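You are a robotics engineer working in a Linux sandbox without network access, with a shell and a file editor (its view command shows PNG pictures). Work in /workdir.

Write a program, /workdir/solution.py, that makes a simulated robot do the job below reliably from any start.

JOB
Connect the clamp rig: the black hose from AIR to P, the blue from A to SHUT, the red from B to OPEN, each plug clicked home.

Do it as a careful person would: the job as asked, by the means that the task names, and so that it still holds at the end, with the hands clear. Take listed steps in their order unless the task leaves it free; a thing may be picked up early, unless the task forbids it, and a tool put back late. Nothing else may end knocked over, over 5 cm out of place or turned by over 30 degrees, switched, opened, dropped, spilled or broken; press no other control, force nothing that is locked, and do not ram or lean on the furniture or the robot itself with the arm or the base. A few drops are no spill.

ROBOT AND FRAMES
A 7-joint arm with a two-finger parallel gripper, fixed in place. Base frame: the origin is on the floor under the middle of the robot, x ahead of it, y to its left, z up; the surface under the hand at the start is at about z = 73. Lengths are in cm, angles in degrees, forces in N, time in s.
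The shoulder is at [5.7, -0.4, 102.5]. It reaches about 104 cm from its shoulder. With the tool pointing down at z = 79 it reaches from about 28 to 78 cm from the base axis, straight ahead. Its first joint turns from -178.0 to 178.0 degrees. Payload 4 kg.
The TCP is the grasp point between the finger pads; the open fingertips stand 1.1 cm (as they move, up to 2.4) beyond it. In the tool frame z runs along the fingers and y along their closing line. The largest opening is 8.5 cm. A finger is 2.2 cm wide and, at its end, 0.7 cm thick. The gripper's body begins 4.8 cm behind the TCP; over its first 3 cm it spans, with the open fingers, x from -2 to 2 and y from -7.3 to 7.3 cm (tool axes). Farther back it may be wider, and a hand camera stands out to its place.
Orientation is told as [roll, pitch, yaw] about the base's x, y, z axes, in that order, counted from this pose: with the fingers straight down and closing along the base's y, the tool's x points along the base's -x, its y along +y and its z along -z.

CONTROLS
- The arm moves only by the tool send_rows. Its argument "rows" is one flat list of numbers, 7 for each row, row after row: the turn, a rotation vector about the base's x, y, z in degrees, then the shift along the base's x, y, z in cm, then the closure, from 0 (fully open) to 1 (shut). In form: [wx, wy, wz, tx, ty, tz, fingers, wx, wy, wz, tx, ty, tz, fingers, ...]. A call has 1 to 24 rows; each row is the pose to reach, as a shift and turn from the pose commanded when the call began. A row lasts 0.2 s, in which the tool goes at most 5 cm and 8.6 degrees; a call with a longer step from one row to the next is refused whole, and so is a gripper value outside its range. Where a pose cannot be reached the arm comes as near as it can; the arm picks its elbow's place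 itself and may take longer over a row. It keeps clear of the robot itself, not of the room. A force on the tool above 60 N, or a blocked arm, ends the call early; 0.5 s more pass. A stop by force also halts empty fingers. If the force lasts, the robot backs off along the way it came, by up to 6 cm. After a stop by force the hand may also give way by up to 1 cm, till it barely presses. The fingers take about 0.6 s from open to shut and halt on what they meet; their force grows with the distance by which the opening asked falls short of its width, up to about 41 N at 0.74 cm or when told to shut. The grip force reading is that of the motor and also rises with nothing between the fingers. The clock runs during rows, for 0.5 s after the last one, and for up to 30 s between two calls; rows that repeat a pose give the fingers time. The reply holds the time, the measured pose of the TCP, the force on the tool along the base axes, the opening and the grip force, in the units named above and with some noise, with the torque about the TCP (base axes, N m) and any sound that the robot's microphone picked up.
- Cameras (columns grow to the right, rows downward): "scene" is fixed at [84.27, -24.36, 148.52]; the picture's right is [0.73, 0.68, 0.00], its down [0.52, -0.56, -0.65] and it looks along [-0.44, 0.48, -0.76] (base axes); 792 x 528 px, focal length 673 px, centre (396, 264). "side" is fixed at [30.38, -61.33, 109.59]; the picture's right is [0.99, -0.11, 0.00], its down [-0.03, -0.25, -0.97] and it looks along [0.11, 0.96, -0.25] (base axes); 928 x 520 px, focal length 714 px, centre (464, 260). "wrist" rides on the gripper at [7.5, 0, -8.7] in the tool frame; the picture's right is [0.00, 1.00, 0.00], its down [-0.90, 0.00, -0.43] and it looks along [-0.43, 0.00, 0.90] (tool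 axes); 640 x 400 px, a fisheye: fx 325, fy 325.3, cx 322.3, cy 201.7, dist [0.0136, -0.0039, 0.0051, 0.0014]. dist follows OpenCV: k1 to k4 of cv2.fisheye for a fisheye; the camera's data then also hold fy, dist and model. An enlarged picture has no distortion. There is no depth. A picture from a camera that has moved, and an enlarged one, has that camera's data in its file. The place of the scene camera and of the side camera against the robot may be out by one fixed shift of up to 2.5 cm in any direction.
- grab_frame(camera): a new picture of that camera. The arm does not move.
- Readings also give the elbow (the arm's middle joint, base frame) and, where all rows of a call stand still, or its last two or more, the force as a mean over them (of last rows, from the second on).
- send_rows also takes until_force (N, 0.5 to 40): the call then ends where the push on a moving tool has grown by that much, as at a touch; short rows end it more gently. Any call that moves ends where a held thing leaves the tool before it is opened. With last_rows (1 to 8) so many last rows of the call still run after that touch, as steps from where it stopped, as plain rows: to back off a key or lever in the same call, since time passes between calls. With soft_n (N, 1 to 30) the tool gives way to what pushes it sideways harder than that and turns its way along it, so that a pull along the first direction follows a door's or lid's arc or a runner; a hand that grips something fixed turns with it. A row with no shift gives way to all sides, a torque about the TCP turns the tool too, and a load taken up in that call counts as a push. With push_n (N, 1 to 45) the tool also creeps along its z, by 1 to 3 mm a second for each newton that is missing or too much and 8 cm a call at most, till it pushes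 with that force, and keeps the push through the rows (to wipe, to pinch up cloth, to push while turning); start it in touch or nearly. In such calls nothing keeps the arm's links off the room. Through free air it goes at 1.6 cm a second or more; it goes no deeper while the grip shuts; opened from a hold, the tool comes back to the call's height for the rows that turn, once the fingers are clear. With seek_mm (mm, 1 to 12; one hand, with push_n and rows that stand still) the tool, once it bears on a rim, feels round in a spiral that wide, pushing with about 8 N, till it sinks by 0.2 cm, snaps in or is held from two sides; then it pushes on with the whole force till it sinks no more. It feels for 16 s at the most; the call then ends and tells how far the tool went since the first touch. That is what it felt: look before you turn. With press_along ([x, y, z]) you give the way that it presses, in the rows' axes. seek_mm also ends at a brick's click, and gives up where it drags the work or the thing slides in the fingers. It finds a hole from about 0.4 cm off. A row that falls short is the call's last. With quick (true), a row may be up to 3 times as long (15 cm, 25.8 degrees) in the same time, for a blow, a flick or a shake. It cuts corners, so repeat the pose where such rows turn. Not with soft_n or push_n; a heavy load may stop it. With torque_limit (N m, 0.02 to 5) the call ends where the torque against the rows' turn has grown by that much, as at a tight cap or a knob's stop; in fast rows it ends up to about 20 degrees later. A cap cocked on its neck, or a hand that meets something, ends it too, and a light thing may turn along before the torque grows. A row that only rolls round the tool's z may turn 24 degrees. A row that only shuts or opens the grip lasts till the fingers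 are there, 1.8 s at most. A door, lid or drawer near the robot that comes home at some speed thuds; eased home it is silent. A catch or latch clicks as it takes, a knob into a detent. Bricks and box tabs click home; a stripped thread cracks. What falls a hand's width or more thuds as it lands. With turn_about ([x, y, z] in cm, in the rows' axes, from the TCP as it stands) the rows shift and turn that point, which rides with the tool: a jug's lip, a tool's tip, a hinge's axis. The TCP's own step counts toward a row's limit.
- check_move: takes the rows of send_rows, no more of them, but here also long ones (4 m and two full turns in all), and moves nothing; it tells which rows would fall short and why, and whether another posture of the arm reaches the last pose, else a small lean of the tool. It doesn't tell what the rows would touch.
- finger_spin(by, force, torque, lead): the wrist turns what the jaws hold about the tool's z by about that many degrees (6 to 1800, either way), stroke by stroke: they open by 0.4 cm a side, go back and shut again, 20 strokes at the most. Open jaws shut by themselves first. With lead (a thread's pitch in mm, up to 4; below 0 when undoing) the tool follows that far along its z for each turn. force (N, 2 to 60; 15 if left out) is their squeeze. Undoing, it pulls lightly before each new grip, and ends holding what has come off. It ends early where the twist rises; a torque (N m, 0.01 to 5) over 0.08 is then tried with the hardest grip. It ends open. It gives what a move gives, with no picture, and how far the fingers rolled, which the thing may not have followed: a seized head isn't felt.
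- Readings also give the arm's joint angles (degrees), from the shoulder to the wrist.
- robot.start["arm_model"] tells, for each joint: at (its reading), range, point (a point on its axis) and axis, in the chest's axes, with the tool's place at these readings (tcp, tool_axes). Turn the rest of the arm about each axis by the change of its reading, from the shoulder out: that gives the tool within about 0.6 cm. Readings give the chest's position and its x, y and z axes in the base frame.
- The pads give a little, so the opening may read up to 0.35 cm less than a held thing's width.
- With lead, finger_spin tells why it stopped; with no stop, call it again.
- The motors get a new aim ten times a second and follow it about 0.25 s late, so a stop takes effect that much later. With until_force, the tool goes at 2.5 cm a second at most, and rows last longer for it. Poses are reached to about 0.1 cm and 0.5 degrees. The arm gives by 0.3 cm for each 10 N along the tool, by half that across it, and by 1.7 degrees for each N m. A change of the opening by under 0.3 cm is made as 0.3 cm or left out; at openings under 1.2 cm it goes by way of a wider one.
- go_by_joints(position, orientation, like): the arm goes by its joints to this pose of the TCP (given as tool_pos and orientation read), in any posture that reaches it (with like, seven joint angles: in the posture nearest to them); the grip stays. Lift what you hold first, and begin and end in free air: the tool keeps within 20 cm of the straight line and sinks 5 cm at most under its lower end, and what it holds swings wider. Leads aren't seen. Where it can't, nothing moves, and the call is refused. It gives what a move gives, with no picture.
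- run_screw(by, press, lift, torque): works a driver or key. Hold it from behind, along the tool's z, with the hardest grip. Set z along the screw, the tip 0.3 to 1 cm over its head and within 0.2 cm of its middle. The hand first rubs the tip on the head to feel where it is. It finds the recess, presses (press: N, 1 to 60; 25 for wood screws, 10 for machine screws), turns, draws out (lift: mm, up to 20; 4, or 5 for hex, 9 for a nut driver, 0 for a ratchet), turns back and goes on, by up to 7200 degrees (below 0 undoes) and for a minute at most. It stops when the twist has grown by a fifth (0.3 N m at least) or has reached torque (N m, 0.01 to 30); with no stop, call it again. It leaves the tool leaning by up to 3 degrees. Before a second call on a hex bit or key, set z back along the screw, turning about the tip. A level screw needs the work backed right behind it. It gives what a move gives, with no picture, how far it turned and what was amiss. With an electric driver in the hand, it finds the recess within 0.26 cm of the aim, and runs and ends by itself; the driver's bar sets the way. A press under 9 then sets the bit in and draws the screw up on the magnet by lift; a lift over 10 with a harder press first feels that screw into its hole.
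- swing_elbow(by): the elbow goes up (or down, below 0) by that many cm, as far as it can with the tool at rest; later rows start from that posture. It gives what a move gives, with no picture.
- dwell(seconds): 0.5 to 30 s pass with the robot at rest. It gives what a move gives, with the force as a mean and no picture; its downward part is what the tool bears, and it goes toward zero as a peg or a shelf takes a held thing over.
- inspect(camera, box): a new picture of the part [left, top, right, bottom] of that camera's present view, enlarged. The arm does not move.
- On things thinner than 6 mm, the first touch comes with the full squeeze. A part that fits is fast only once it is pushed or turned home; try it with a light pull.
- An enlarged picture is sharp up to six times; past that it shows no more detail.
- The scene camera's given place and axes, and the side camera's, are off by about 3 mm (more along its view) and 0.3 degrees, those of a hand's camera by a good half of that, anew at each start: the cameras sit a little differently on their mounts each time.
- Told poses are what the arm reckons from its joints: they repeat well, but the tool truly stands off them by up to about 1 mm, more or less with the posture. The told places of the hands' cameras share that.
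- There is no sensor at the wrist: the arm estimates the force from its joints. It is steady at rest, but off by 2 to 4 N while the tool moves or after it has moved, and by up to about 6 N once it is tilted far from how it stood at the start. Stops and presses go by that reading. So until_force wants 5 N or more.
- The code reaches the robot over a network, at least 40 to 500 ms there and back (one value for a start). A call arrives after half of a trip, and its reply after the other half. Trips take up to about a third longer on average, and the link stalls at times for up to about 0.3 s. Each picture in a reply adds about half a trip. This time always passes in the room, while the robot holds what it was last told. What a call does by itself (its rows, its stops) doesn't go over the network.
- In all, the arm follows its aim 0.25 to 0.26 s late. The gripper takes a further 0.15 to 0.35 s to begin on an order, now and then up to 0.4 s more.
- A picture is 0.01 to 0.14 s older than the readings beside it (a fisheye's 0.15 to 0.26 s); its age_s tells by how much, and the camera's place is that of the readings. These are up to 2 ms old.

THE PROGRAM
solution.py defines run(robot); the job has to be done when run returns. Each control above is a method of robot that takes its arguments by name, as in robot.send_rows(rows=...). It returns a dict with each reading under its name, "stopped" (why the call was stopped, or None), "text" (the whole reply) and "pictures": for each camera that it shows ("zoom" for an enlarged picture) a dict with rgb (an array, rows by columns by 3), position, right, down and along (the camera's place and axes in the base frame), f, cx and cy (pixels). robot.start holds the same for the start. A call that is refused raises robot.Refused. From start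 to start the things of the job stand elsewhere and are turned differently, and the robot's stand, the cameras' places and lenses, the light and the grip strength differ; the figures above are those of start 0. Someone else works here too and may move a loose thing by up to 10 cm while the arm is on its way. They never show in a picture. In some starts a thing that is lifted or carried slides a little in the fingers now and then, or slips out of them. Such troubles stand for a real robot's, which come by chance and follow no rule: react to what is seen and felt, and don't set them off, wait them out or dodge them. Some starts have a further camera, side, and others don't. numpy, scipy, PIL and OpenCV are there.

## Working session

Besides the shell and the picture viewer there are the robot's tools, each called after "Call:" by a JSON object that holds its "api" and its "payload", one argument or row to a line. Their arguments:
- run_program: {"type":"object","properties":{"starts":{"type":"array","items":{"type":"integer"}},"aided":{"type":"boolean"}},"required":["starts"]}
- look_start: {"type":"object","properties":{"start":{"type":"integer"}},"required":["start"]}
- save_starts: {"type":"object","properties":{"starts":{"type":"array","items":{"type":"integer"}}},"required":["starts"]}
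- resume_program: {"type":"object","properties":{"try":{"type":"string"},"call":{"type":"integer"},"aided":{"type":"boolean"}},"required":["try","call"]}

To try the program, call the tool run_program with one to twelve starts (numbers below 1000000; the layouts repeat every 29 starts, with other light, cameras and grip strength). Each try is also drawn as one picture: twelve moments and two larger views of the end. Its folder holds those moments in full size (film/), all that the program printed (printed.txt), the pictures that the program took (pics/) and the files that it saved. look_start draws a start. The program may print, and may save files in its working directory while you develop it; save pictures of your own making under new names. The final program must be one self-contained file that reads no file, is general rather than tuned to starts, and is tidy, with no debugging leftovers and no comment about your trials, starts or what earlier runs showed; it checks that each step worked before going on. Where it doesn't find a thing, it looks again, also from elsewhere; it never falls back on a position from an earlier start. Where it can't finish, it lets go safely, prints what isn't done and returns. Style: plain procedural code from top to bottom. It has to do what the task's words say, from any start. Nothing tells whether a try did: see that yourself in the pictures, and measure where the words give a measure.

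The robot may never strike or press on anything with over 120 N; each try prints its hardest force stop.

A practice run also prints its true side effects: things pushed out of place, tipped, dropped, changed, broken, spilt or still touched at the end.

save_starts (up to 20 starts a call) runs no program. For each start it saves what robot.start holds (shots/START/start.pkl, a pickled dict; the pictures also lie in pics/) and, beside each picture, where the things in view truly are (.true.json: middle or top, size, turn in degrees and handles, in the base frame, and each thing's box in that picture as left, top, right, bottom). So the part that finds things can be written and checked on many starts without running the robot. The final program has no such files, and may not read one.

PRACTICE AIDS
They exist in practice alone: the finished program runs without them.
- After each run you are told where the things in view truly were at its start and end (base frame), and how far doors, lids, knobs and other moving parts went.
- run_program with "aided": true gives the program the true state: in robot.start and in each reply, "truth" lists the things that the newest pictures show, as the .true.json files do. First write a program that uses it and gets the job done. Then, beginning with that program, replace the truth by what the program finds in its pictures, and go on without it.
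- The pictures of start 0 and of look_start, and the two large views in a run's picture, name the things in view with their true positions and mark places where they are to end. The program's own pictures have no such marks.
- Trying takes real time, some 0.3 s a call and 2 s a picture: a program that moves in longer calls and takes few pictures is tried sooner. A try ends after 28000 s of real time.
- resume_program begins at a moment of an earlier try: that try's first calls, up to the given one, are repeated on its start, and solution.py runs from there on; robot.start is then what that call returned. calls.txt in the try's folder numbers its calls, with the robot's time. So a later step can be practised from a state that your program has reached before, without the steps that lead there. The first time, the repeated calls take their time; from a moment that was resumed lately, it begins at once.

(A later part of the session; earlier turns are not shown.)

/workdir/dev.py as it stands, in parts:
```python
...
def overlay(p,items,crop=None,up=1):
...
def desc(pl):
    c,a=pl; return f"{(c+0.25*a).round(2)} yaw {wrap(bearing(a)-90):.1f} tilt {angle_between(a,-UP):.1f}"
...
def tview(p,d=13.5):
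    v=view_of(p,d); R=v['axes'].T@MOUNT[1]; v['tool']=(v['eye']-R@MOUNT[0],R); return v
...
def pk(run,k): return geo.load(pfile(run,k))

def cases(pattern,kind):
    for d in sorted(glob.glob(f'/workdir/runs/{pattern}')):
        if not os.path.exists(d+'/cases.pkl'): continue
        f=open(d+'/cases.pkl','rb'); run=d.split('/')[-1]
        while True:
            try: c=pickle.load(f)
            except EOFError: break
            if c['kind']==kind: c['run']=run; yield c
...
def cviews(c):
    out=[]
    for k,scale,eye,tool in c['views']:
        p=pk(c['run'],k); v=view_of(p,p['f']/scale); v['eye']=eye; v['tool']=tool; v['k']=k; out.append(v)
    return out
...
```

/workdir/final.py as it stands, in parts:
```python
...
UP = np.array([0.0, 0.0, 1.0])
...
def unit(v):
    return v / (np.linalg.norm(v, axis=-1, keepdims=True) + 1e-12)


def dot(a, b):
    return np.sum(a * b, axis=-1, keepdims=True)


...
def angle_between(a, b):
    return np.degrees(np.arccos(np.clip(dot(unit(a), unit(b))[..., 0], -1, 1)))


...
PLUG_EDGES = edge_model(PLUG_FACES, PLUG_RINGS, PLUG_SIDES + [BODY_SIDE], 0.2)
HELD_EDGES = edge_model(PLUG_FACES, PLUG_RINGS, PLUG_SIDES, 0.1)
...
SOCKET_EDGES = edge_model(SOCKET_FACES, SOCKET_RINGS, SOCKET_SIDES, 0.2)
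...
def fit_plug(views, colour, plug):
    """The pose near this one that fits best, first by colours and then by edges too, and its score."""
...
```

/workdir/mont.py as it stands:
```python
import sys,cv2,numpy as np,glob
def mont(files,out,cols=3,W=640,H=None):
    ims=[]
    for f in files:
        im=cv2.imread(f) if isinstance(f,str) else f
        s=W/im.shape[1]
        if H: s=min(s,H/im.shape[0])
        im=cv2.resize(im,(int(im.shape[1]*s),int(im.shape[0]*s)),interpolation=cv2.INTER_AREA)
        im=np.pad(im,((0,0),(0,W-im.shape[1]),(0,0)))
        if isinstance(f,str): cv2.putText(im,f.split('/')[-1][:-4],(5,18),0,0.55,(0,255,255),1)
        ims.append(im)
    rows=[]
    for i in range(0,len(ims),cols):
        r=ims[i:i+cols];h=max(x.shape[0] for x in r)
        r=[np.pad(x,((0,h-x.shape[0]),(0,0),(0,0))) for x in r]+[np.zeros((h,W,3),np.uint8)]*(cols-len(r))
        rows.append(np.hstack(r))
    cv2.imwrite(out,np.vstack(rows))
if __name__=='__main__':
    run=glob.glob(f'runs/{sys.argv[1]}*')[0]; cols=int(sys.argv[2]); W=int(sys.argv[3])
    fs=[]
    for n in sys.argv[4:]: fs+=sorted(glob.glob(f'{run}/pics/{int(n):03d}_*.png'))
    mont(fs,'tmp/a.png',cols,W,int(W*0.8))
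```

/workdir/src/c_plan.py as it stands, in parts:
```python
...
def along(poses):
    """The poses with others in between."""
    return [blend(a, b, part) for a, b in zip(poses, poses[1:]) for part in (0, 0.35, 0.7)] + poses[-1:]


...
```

View /workdir/tmp/a.png

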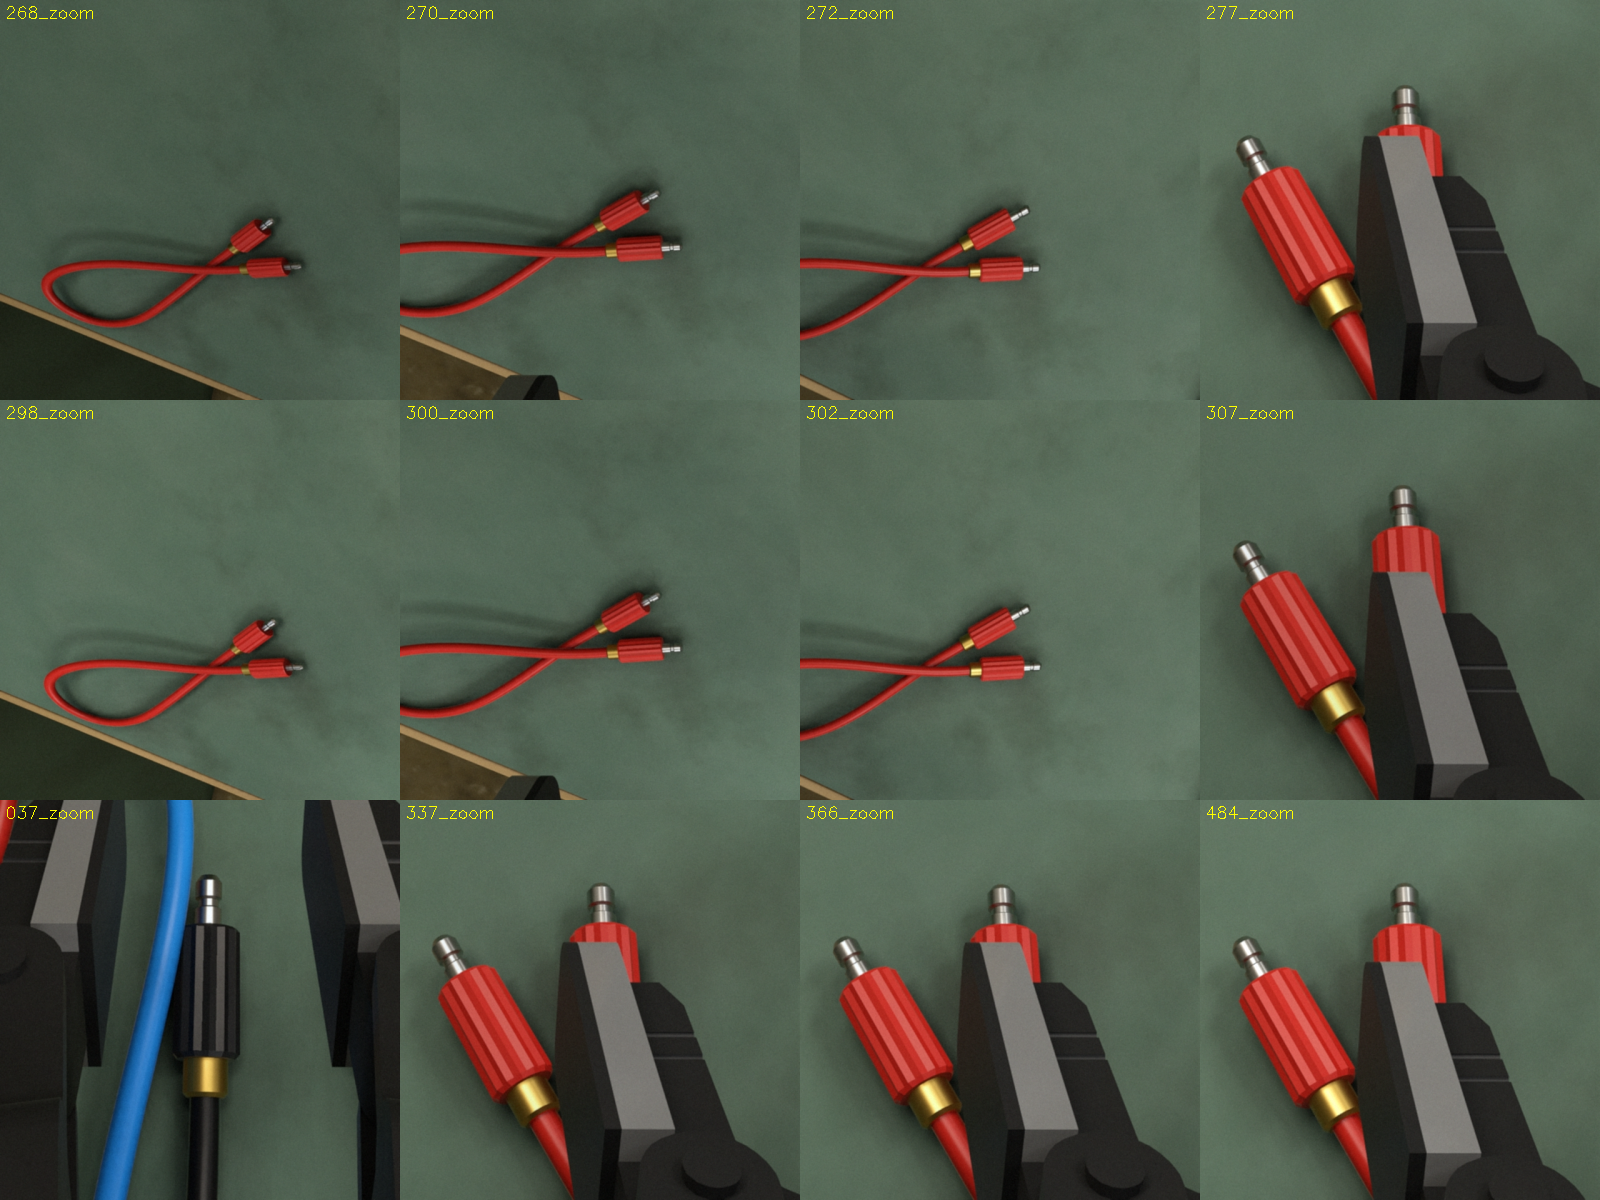

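```bash
cd /workdir; grep -n -A42 "find blue" runs/019_start19/log.txt | cut -c1-230 | sed -n 1,52p; sed -n 1,12p runs/019_start25/log.txt | cut -c1-230;  grep -B4 -A12 "relocate" runs/019_start19/log.txt | cut -c1-230
```

```text
26:[119 p36 205s] find blue [4.78, 4.78, 4.78, 4.78, 4.78, 4.78] 
27-      [27.96 35.91 73.88] y142 t99 loc[-29.9 -11.3   0.8] | true [28.0, 36.0, 73.9] y147.0 t97 
28-      [24.82 38.92 73.68] y135 t90 loc[-34.2 -11.8   0.7] | true [24.9, 39.0, 73.7] y135.0 t90
29-[130 p37 245s] take True cost 4.2 [-0.64  0.    2.13] a57.0 s0.0 side[-0.   0.2  1. ] L-19 w6 spin58 arc0 near [5.03] width 1.36 41.7 q[ 50  64 -16  59   8 101 169] | true [28.0, 36.0, 73.9] y147.0 t97
30-[135 p38 270s]   held [-0.63 -0.08  2.16] a66.9 s-0.1 m8.1 [53.37 15.31 86.65] y-162 t10 | true [53.3, 15.3, 86.6] y167.0 t10
31-[139 p40 275s]   held [-0.66 -0.08  2.21] a65.9 s-0.2 m7.5 [53.22 15.3  84.05] y27 t1 | true [53.2, 15.2, 84.0] y166.0 t0
32-[139 p40 275s]   socket [53.54 15.1  79.22] [ 0.24 -0.17  0.22] loc [ 2.43 -5.02  6.22] m0.53
33-[141 p40 280s] STOP stopped in row 6: the force on the tool changed by as much as was asked; the commanded pos [54.25, 12.95, 81.86] [-0.5, 1.3, -1.8] [-10.6, 67.9, 5.3, 71.4, -53.3, 93.7, -31.2]
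34-[144 p40 283s]   push False [1.6, 1.8, -3.1] [(0.16, -1.8), (0.17, 3.4), (0.18, 8.7), (0.2, 14.0)] [-3.6, -0.7, 14.0] q[-11  69   5  71 -53  94 -31]
35-[146 p41 286s]   held [-0.63 -0.08  2.17] a67.0 s-0.1 m8.2 [53.58 15.01 85.35] y-167 t1 | true [53.5, 15.0, 85.3] y166.0 t1
36-[150 p43 290s]   held [-0.65 -0.08  2.19] a66.2 s-0.0 m7.7 [53.57 15.11 84.23] y48 t1 | true [53.5, 15.1, 84.2] y166.0 t0
37-[150 p43 290s]   socket [53.57 15.02 79.25] [ 0.03 -0.09  0.03] loc [ 2.52 -5.05  6.25] m0.53
38-[152 p43 296s] STOP stopped in row 6: the force on the tool changed by as much as was asked; the commanded pos [54.28, 12.89, 81.87] [-0.2, 2.0, -2.9] [-11.3, 67.7, 4.4, 72.0, -53.0, 92.9, -30.9]
39-[154 p43 297s]   push False [1.0, 0.5, -4.3] [(0.17, -2.9), (0.18, 2.9), (0.2, 8.6)] [-1.4, 0.1, 8.6] q[-12  68   4  71 -53  94 -31]
40-[156 p44 300s]   held [-0.63 -0.08  2.17] a67.0 s-0.1 m8.2 [53.6  14.92 85.65] y-161 t1 | true [53.6, 14.9, 85.6] y166.0 t1
41-[160 p46 305s]   held [-0.65 -0.08  2.19] a66.3 s-0.0 m7.7 [53.56 14.99 84.33] y-4 t1 | true [53.5, 14.9, 84.3] y166.0 t1
42-[160 p46 305s]   socket [53.57 15.01 79.24] [ 0.   -0.   -0.01] loc [ 2.52 -5.05  6.24] m0.48
43-[162 p46 310s] STOP stopped in row 6: the force on the tool changed by as much as was asked; the commanded pos [54.27, 12.82, 81.85] [0.2, 2.1, -1.7] [-11.6, 68.5, 3.6, 70.5, -52.1, 93.8, -31.9]
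44-[165 p46 313s]   push False [0.7, 1.6, -2.5] [(0.18, -1.7), (0.17, 3.3), (0.18, 8.3), (0.19, 13.4)] [-3.0, -0.3, 13.4] q[-12  69   4  70 -52  94 -32]
45-[167 p47 316s]   held [-0.63 -0.08  2.17] a67.2 s-0.0 m8.4 [53.62 14.91 85.39] y-169 t1 | true [53.6, 14.9, 85.3] y167.0 t2
46-[171 p49 321s]   held [-0.65 -0.08  2.19] a66.7 s0.0 m7.6 [53.56 14.99 84.29] y57 t0 | true [53.5, 14.9, 84.2] y166.0 t0
47-[171 p49 321s]   socket [53.53 15.08 79.17] [-0.04  0.07 -0.07] loc [ 2.44 -5.04  6.17] m0.47
48-[173 p49 326s] STOP stopped in row 6: the force on the tool changed by as much as was asked; the commanded pos [54.22, 12.9, 81.82] [0.4, 0.9, -3.5] [-12.3, 68.5, 2.6, 71.2, -52.0, 93.0, -31.2]
49-[176 p49 328s]   push False [1.6, 0.9, -4.6] [(0.12, -3.5), (0.11, 1.9), (0.12, 7.3), (0.13, 12.3)] [-4.5, -0.4, 12.3] q[-12  69   2  70 -52  94 -32]
50-[185 p49 355s] put_down
51-[185 p49 355s] == connect A False cpu 25
52-[192 p52 370s] check_rig (array([ 55.88,  20.15,  72.91, 309.09]), 0.7) AIR 4.5 z0.10 xy0.10; P 4.5 z-0.00 xy0.11;
53-[199 p55 378s] wall (133, 39.9)
54:[206 p58 386s] find blue [4.67, 4.67, 4.67, 4.67, 4.67, 2.73] 
55-      [36.04 36.59 73.9 ] y139 t77 loc[-25.3  -4.7   1. ] | true [36.1, 36.7, 73.9] y126.0 t76
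56-[217 p59 429s] take True cost 2.2 [-0.39  0.    2.01] a45.0 s0.0 side[ 0.  -0.2  1. ] L-39 w2 spin41 arc0 near [4.73] width 1.4 41.7 q[ 43  64 -20  53  14  98 170] | true [36.1, 36.7, 73.9] y126.0 t76
57-[222 p60 454s]   held [-0.45 -0.07  2.06] a52.5 s0.1 m9.1 [53.29 15.36 86.74] y177 t7 | true [53.3, 15.3, 86.7] y143.0 t8
58-[226 p62 459s]   held [-0.43 -0.08  2.04] a52.5 s0.0 m7.8 [53.32 15.21 82.82] y-170 t0 | true [53.3, 15.2, 82.8] y142.0 t1
59-[226 p62 459s]   socket [53.48 15.42 79.06] [0.18 0.15 0.06] loc [ 2.14 -4.87  6.06] m0.50
60-[232 p62 468s]   push True [1.0, -0.7, -2.1] [(0.6, 4.1), (0.67, 6.0), (0.77, 10.0), (1.25, 7.1), (1.24, 2.3)] [-0.7, -0.8, 2.3] q[ -9  53   7  98 -64  68 -28]
61-[235 p62 474s] == connect A True cpu 33
62-[242 p65 487s] check_rig (array([ 55.88,  20.19,  72.85, 309.14]), 0.68) A 4.6 z-0.00 xy0.06; AIR 4.6 z-0.02 xy0.10; P 4.1 z-0.01 xy0.11;
63:[249 p68 496s] find blue [2.97, 2.77, 1.72, 1.07, 0.95, 0.85]
64:[263 p74 514s] find blue [3.3, 3.3, 2.11, 2.01, 1.66, 1.53] 
65-      [47.73 21.63 76.62] y-160 t7 loc[-6.3 -5.4  3.9] | true [47.8, 21.6, 76.4] y96.0 t8
66-[272 p75 536s] take True cost 5.2 [-0.8   0.    1.97] a33.0 s0.0 side[-0.9 -0.5 -0.1] L151 w47 spin-62 arc-61 near [4.78] width 1.4 42.1 q[ 76  38  24 119  49  31  61] | true [47.8, 21.6, 76.4] y96.0 t8
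67-[275 p76 542s]   held [-0.83 -0.08  2.13] a35.5 s-1.0 m9.1 [57.4  26.32 87.26] y27 t3 | true [57.5, 26.4, 87.3] y39.0 t3
68-[279 p78 547s]   held [-0.81 -0.08  2.12] a38.2 s-0.3 m8.9 [57.49 26.39 82.89] y-2 t3 | true [57.5, 26.4, 82.9] y41.0 t3
69-[279 p78 547s]   socket [57.49 26.28 79.58] [ 0.08 -0.13 -0.02] loc [-3.7   5.12  6.58] m0.57
70-[286 p78 556s]   push True [0.6, 1.3, 0.2] [(0.37, 5.3), (0.59, 7.9), (0.67, 11.2), (0.76, 13.7), (1.19, 13.2), (1.18, 8.3)] [-2.8, 0.1, 8.3] q[48 66  9 48 24 88 52]
71-[289 p78 562s] == connect SHUT True cpu 40
72-[296 p81 573s] check_rig (array([ 55.9 ,  20.13,  72.75, 308.97]), 0.64) A 4.5 z-0.01 xy0.04; AIR 4.3 z0.11 xy0.16; P 4.1 z0.02 xy0.07; SHUT 4.5 z0.03 xy0.05;
73-[303 p84 581s] wall (135, 37.5)
74-[310 p87 590s] find red [4.59, 4.59, 4.58, 4.58, 4.58, 4.58] 
75-      [31.46 38.37 73.76] y-63 t95 loc[-29.6  -7.6   0.7] | true [31.6, 38.5, 73.7] y116.0 t90 
76-      [30.21 40.9  73.7 ] y-69 t92 loc[-32.4  -6.9   0.7] | true [30.3, 41.0, 73.7] y110.0 t90
77-[318 p88 611s] take True cost 10.0 [3.42 0.   2.72] a80.0 s0.0 side[-0. -0.  1.] Lnan w0 spin0 arc0 near [5.11] width 0.52 41.7 q[ 74  31   8 114  10  26 -56] | true [30.3, 41.0, 73.7] y110.0 t90
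[8 p4 14s] fit_rig [ 56.63  -9.56  73.26 278.78] [([56.5, -9.6, 76.6], -82.0)]
[8 p4 14s] check_rig (array([ 56.63,  -9.55,  73.32, 278.78]), 0.73)
[15 p7 20s] wall (89, 54.2)
[22 p10 29s] find black [3.91, 3.91, 3.91, 3.87, 3.86, 3.83] 
      [51.95 19.79 73.89] y-62 t98 loc[-29.6  -0.4   0.9] | true [51.9, 19.8, 73.9] y-56.0 t98 
      [53.51 15.94 73.7 ] y-67 t91 loc[-25.6   0.6   0.7] | true [53.5, 15.9, 73.7] y-67.0 t90
[29 p11 48s] take False cost 5.0 [-0.53  0.    2.16] a63.0 s0.0 side[ 0. -0.  1.] L171 w175 spin67 arc0 near [3.4] width 2.67 0.0 q[ 10  32  -8 124  -8  -4  15] | true [53.5, 15.9, 73.7] y-67.0 t90
[32 p11 52s] put_down
[32 p11 52s] == connect AIR False cpu 7
[39 p14 60s] check_rig (array([ 56.62,  -9.54,  73.08, 278.72]), 0.73)
[46 p17 66s] wall (89, 54.3)
[53 p20 74s] find black [3.83, 3.83, 3.83, 3.81, 3.79, 3.78] 
      [31.46 38.37 73.76] y-63 t95 loc[-29.6  -7.6   0.7] | true [31.6, 38.5, 73.7] y116.0 t90 
      [30.21 40.9  73.7 ] y-69 t92 loc[-32.4  -6.9   0.7] | true [30.3, 41.0, 73.7] y110.0 t90
[318 p88 611s] take True cost 10.0 [3.42 0.   2.72] a80.0 s0.0 side[-0. -0.  1.] Lnan w0 spin0 arc0 near [5.11] width 0.52 41.7 q[ 74  31   8 114  10  26 -56] | true [30.3, 41.0, 73.7] y110.0 t90
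[324 p88 622s] put_down
[324 p88 622s] relocate
[324 p88 622s] == connect B False cpu 48
[331 p91 632s] check_rig (array([ 55.91,  20.16,  72.79, 308.91]), 0.64) A 4.5 z0.03 xy0.07; AIR 4.3 z0.11 xy0.16; P 4.1 z0.04 xy0.12; SHUT 4.5 z0.05 xy0.03;
[338 p94 640s] wall (133, 40.5)
[345 p97 648s] find red [4.55, 4.55, 4.54, 4.47, 4.47, 4.47] 
      [29.18 47.07 73.79] y-65 t95 loc[-37.8  -3.8   0.8] | true [29.3, 47.2, 73.7] y115.0 t90 
      [31.71 38.7  73.78] y-83 t95 loc[-29.8  -7.1   0.8] | true [31.8, 38.8, 73.7] y95.0 t90
[356 p98 683s] take True cost 8.6 [-0.53  0.    2.16] a63.0 s0.0 side[-0.  -0.1  1. ] L-59 w231 spin243 arc0 near [4.87] width 1.4 41.7 q[101  38  35 121  33  16 -98] | true [31.8, 38.8, 73.7] y95.0 t90
[361 p99 699s]   held [-0.63 -0.09  2.27] a59.3 s-0.8 m7.9 [56.46 11.67 86.72] y-29 t4 | true [56.4, 11.6, 86.7] y-92.0 t1
[365 p101 704s]   held [-0.64 -0.1   2.31] a59.3 s-1.2 m7.1 [56.27 11.6  83.65] y-114 t1 | true [56.2, 11.5, 83.6] y-94.0 t3
[365 p101 704s]   socket [56.53 11.7  79.05] [0.19 0.14 0.05] loc [ 6.96 -4.87  6.05] m0.51
[371 p101 713s]   push True [1.5, -1.1, -2.7] [(0.57, 2.4), (0.65, 5.9), (0.75, 10.0), (1.09, 4.8), (1.2, 2.4)] [2.7, 0.4, 2.4] q[-21  55   0 108 -79  62 -21]
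[374 p101 719s] == connect B True cpu 56
```

```bash
cd /workdir; cat t31.py; cat par.sh; cat t32.py | head -40
```

```text
from dev import *
import dev
pat=sys.argv[1]; part=int(sys.argv[2])
runs=sorted(glob.glob('runs/'+pat))
for n,d in enumerate(runs):
    if n%2!=part: continue
    run=d.split('/')[-1]
    seated=[t for c in cases(run,'seated') for l in c['truth'] for t in l if 'plug' in t['name'] and t.get('tilt',0)<3 and 80.0<t['centre'][2]<80.8]
    held={c['views'][0][0]:c for c in cases(run,'held')}
    for c in cases(run,'socket'):
        ts=[t['centre'] for t in seated if span(np.array(t['centre']),c['top'])<1]
        if not ts: continue
        true=np.median(ts,0); true[2]=79.0 if true[2]<80.4 else 79.6
        h=held[c['views'][-1][0]]; p,R=h['views'][0][3]; hold=h['found'][0]; q=p+R@(hold[0]+0.25*hold[1])
        tq=[t for t in h['truth'][[k for k in range(len(h['truth']))][0]] if 0]
        cand=[np.array(t['centre']) for l in h['truth'] for t in l if t['name']==h['colour']+' plug']; tq=min(cand,key=lambda t:np.linalg.norm(t-q))
        est,m=c['found']
        if len(sys.argv)>3: est,m=fit_socket(cviews(c),c['top'])
        e=(est-true)-(q-tq); sight=unit(at_height(est-c['views'][-1][2],0))
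        print(f"{np.degrees(np.arctan2(hold[1][0],hold[1][2])):3.0f} along{e@sight:+.2f} side{e@np.cross(UP,sight):+.2f} z{(est-true)[2]:+.2f} plugz{(q-tq)[2]:+.2f} prior{(est-c['top'])@sight:+.2f} {(est-c['top'])@np.cross(UP,sight):+.2f} plugal{(q-tq)@sight:+.2f} m{m:.2f}",run,c['views'][-1][0],'***' if np.hypot(*e[:2])>0.25 else '')
#!/bin/bash
export OMP_NUM_THREADS=1 OPENBLAS_NUM_THREADS=1
s=$1; p=$2; shift 2
python3 $s "$p" 0 "$@" > tmp/o1 2>&1 & python3 $s "$p" 1 "$@" > tmp/o2 2>&1; wait; cat tmp/o1 tmp/o2 | sort
from dev import *
import dev
part=int(sys.argv[2])
for s in range(part,40,2):
    st=pickle.load(open(f'shots/{s}/start.pkl','rb')); tr=[t for f in glob.glob(f'shots/{s}/pics/*.true.json') for t in (lambda j: j if isinstance(j,list) else j.get('things',j))(json.load(open(f)))]
    rig=[t for t in tr if 'rig' in t['name']]; bl=[t for t in tr if t['name']=='black plug']
    if not rig or not bl: print(f'{s:02d}','no truth',len(rig),len(bl)); continue
    r=np.array(rig[0]['centre']); r[2]=73; place=np.array(bl[0]['centre'])
    p=st['pictures']['scene']; v=view_of(p,np.linalg.norm(p['position']-r)); seen,m=search_rig([v],r,6)
    dev.WALL_MARK=0.05
    w0=find_wall([v],place,bearing(place-r)); v['eye']=v['eye']+(r-seen[:3])-0.5*UP
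    w=find_wall([v],place,bearing(place-r))
    dev.WALL_MARK=0.15; ok=find_wall([v],place,bearing(place-r)) is not None
    f=lambda w: w and (round(float(bearing(w[0]))),round(float(w[1]),1))
    print(f'{s:02d}',(r-seen[:3]).round(1),round(m,2),f(w0),f(w),ok,'from shoulder',w and round(w[1]-w[0]@SHOULDER), 'from rig',w and round(w[1]-w[0]@r))
```

```bash
cd /workdir; ./par.sh t31.py "01[69]_*" > tmp/s31.txt; wc -l tmp/s31.txt; grep -E '\*\*\*' tmp/s31.txt; python3 - <<'E'
import re,numpy as np
R=[]
for l in open('/workdir/tmp/s31.txt'):
    m=re.match(r'\s*(\d+) along(\S+) side(\S+) z(\S+) plugz(\S+) prior(\S+) (\S+) plugal(\S+) m(\S+)',l)
    if m: R.append([float(x) for x in m.groups()])
R=np.array(R)
for lo,hi in ((0,32),(32,44),(44,55),(55,90)):
    S=R[(R[:,0]>=lo)&(R[:,0]<hi)]
    print(lo,hi,len(S),'mean',S[:,1:8].mean(0).round(2),'sd',S[:,1:8].std(0).round(2),'corr along,z',np.corrcoef(S[:,1],S[:,3])[0,1].round(2),'slope',np.polyfit(S[:,3],S[:,1],1).round(2))
E
```

```text
149 tmp/s31.txt
 45 along+0.32 side+0.01 z+0.14 plugz+0.22 prior+0.05 -0.01 plugal+0.13 m0.64 016_start7 25 ***
 61 along-0.33 side-0.00 z+0.08 plugz-0.13 prior-0.68 +0.02 plugal-0.17 m0.51 016_start5 60 ***
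 64 along-0.62 side+0.06 z+0.27 plugz-0.00 prior-0.43 -0.24 plugal+0.08 m0.57 016_start9 14 ***
 66 along-0.31 side+0.01 z+0.25 plugz+0.03 prior-0.09 +0.00 plugal-0.01 m0.53 019_start19 43 ***
 66 along-0.32 side-0.02 z+0.22 plugz+0.05 prior-0.24 -0.18 plugal+0.09 m0.53 019_start19 40 ***
 66 along-0.39 side+0.02 z+0.24 plugz+0.03 prior-0.00 -0.00 plugal+0.07 m0.48 019_start19 46 ***
 67 along-0.32 side+0.04 z+0.17 plugz+0.09 prior+0.08 +0.02 plugal+0.07 m0.47 019_start19 49 ***
 69 along+1.16 side-0.00 z-0.08 plugz-0.58 prior-0.21 -0.21 plugal-1.43 m0.52 019_start26 14 ***
0 32 2 mean [ 0.12 -0.08 -0.02  0.01 -0.02  0.01 -0.17] sd [0.01 0.03 0.04 0.04 0.03 0.04 0.01] corr along,z -1.0 slope [-0.25  0.12]
32 44 76 mean [ 0.07 -0.01  0.01 -0.    0.03 -0.01 -0.05] sd [0.07 0.04 0.09 0.09 0.16 0.16 0.12] corr along,z -0.08 slope [-0.06  0.08]
44 55 31 mean [ 0.08  0.01 -0.01 -0.04  0.03  0.04 -0.06] sd [0.08 0.04 0.11 0.11 0.15 0.19 0.12] corr along,z 0.07 slope [0.05 0.08]
55 90 40 mean [-0.04  0.01  0.03 -0.05 -0.03 -0.   -0.05] sd [0.25 0.04 0.13 0.14 0.22 0.15 0.24] corr along,z -0.46 slope [-0.89 -0.01]
```

```bash
cd /workdir; cat > t36.py <<'E'
from dev import *
ims=[]
for run,k in (('019_start19',40),('016_start9',14),('016_start5',60),('019_start26',14)):
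    for c in cases(run,'socket'):
        if c['views'][-1][0]!=k: continue
        vs=cviews(c); top=c['found'][0]
        print(run,[ (v['eye']-top).round(1) for v in vs], top, c['top'])
        for v in vs:
            p=pk(run,v['k']); p=dict(p,position=v['eye'])
            im=overlay(p,[(SOCKET_EDGES,top,UP)],crop=400,up=400/(v['scale']*3.5)); ims.append(im)
cv2.imwrite('tmp/a.png',np.vstack([np.hstack(ims[:4]),np.hstack(ims[4:])]))
E
python3 t36.py
```

```text
019_start19 [array([  4.3, -12.4,   4.7]), array([  4.2, -12.4,   1.9])] [53.54251179 15.10092631 79.21849213] [53.29959637 15.26795062 79.        ]
016_start9 [array([-5.9, 11.1,  5.4]), array([-5.8, 11.1,  1. ])] [45.08604372  4.89532447 79.26954887] [45.50214655  4.62592736 79.        ]
016_start5 [array([  2. , -12.3,   6. ]), array([  2.1, -12.3,   1.5])] [61.82958582  9.14857884 79.07933045] [61.73746566  9.81958655 79.        ]
019_start26 [array([ 2.4, 12.7,  5.9]), array([ 2.4, 12.7,  3.3])] [45.49505434  0.97689731 78.92438979] [45.65981182  0.72951644 79.        ]
```

View /workdir/tmp/a.png

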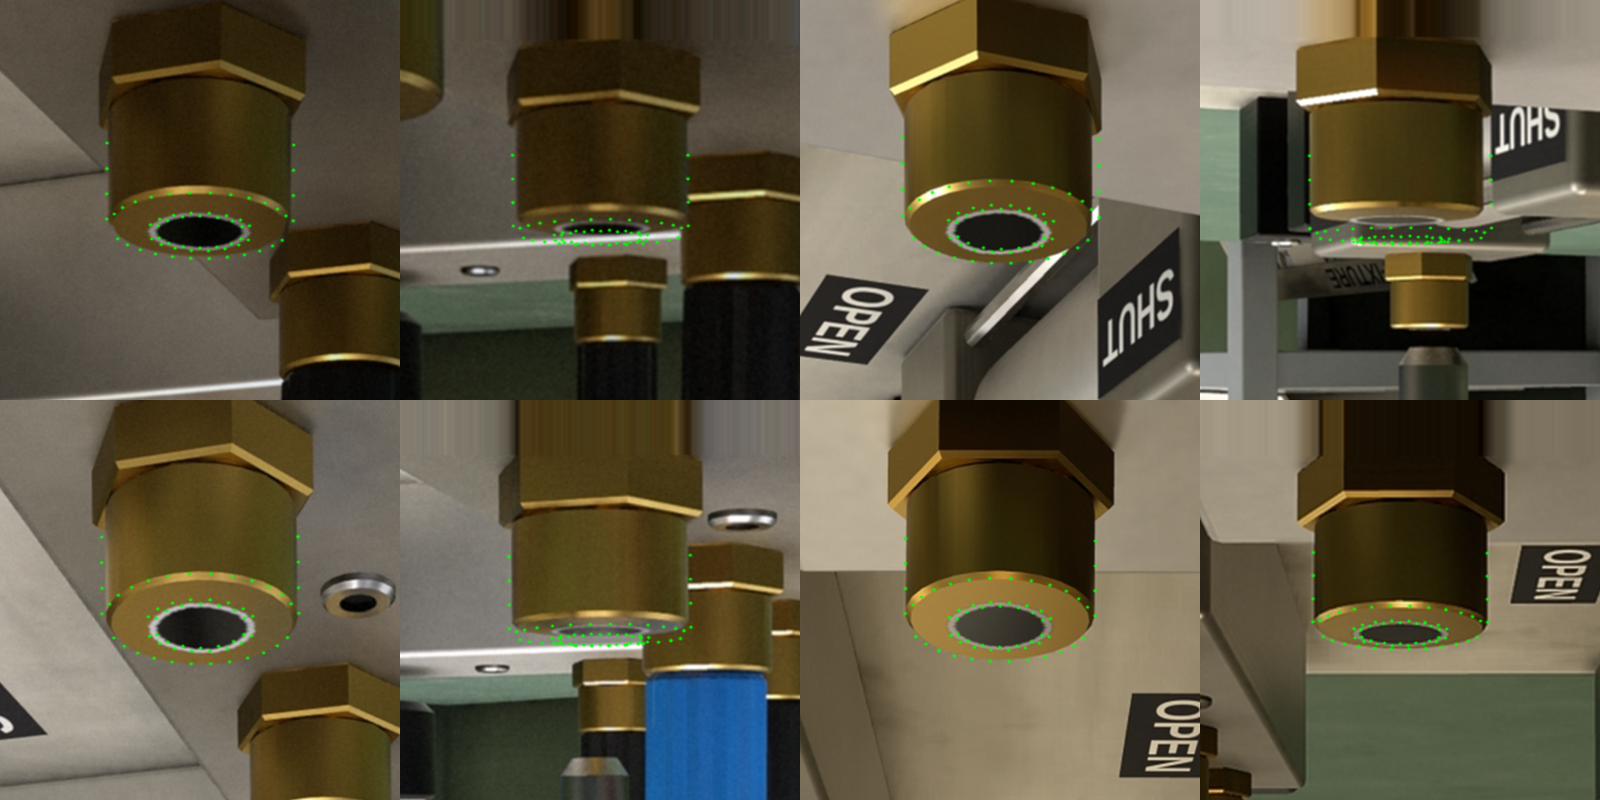

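```bash
cd /workdir; sed -n 1,22p runs/019_start26/log.txt | cut -c1-220; cat > t37.py <<'E'
from dev import *
ims=[]
for run,k,pl in (('019_start24',11,([56.31,34.1,73.97],-91,102)),('019_start25',11,([53.51,15.94,73.7],-67,91))):
    c=[c for c in cases(run,'find')][0]; plug=min(c['found'],key=lambda p:np.linalg.norm(p[0]-pl[0]))
    p=pk(run,k); v=tview(p,np.linalg.norm(p['position']-plug[0])); v['eye']=v['eye']+0.24*v['tool'][1][:,2]
    (ce,ax),m=fit_plug([v],'black',plug); s=unit(ce-v['eye'])
    print(desc(plug),desc((ce,ax)),m,np.linalg.norm(ce+dot(plug[0]-ce,s)*s-plug[0]),angle_between(ax,plug[1]),angle_between(np.cross(ax,s),np.cross(plug[1],s)))
    ims.append(cv2.resize(overlay(dict(p,position=v['eye']),[(PLUG_EDGES,ce,ax)]),(500,500)))
for c in cases('019_start26','held'):
    if c['views'][0][0] in (12,14):
        v=cviews(c)[0]; p,R=v['tool']; h=c['found'][0]
        ims.append(cv2.resize(overlay(dict(pk('019_start26',v['k']),position=v['eye']),[(HELD_EDGES,p+R@h[0],R@h[1])]),(500,500)))
cv2.imwrite('tmp/a.png',np.hstack(ims))
E
python3 t37.py
```

```text
[8 p4 13s] fit_rig [ 44.86  -9.24  73.19 260.84] [([44.6, -9.2, 76.6], -100.0)]
[8 p4 13s] check_rig (array([ 44.84,  -9.24,  73.25, 260.78]), 0.71)
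[15 p7 21s] wall (92, 55.7)
[22 p10 30s] find black [3.52, 3.52, 3.51, 3.5, 3.27, 2.57] 
      [42.75 25.22 73.83] y-83 t99 loc[-33.6  -7.8   0.8] | true [42.5, 25.2, 73.9] y-75.0 t98 
      [42.99 21.23 73.69] y-85 t93 loc[-29.7  -6.9   0.7] | true [42.8, 21.2, 73.7] y-83.0 t92
[33 p11 59s] take True cost 5.8 [-0.53  0.    2.16] a63.0 s0.0 side[ 0. -0.  1.] L179 w206 spin75 arc0 near [3.51] width 1.4 22.5 q[ 75  34  43 136  32  -8 -70] | true [42.8, 21.2, 73.7] y-83.0 t92
[38 p12 71s]   held [-0.38  0.03  2.09] a62.9 s0.3 m8.1 [45.6   0.91 86.66] y117 t0 | true [45.6, 0.8, 86.8] y-58.0 t0
[42 p14 75s]   held [ 0.55 -0.02  1.11] a69.2 s-0.2 m6.2 [45.81  2.12 83.72] y-7 t6 | true [45.6, 0.7, 84.3] y-58.0 t1
[42 p14 75s]   socket [45.5   0.98 78.92] [-0.16  0.25 -0.08] loc [-10.19  -1.     5.92] m0.52
[44 p15 78s]   held [-0.38  0.02  2.08] a62.6 s1.1 m7.1 [45.31 -0.28 84.5 ] y178 t7 | true [45.3, -0.4, 84.7] y-58.0 t6
[44 p15 78s]   socket [45.49  0.91 78.89] [-0.01 -0.07 -0.04] loc [-10.12  -1.     5.89] m0.48
[46 p16 81s]   held [-0.4   0.01  2.11] a62.3 s-0.8 m6.8 [45.45  0.98 83.99] y89 t2 | true [45.5, 0.9, 84.1] y-58.0 t1
[46 p16 81s]   socket [45.48  0.91 78.89] [-0.    0.01  0.  ] loc [-10.12  -1.     5.89] m0.56
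[52 p16 90s]   push True [0.3, 4.4, 1.5] [(0.62, 6.5), (0.72, 11.9), (0.81, 16.5), (1.3, 12.5), (1.29, 4.8)] [-0.1, 3.9, 4.8] q[39 62  8 87 36 82 25]
[55 p16 95s] == connect AIR True cpu 10
[62 p19 107s] check_rig (array([ 44.84,  -9.22,  72.98, 260.47]), 0.7) AIR 4.5 z-0.04 xy0.07;
[69 p22 115s] find black [3.83, 0.74, 0.67, 0.61, 0.41, 0.33] 
      [39.93  2.79 76.38] y-20 t13 loc[-11.   -6.8   3.6] | true [39.7, 2.8, 76.4] y-60.0 t13
[78 p23 136s] take True cost 2.3 [-0.29  0.    1.94] a63.0 s0.0 side[-1.   0.   0.2] L-151 w108 spin31 arc70 near [5.07] width 1.4 23.3 q[36 53 -6 94 34 80 16] | true [39.7, 2.8, 76.4] y-60.0 t13
[81 p24 143s]   held [-0.31  0.03  1.96] a63.1 s0.3 m8.4 [40.37 -5.67 86.82] y-5 t0 | true [40.4, -5.8, 87.0] y-30.0 t0
[85 p26 147s]   held [-0.32  0.03  1.98] a62.8 s0.4 m7.7 [40.17 -5.82 84.05] y178 t1 | true [40.2, -5.9, 84.2] y-30.0 t0
[56.31 34.1  73.97] yaw -91.4 tilt 101.5 [55.54 34.13 75.08] yaw -94.8 tilt 73.2 4.0326618142383985 0.39389197168329015 28.467992806741066 3.901850732459298
[53.51 15.94 73.7 ] yaw -66.8 tilt 91.3 [53.54 15.89 73.88] yaw -69.6 tilt 91.8 3.773858658201481 0.04723438431244222 2.7833494356383697 2.7514936187168293
```

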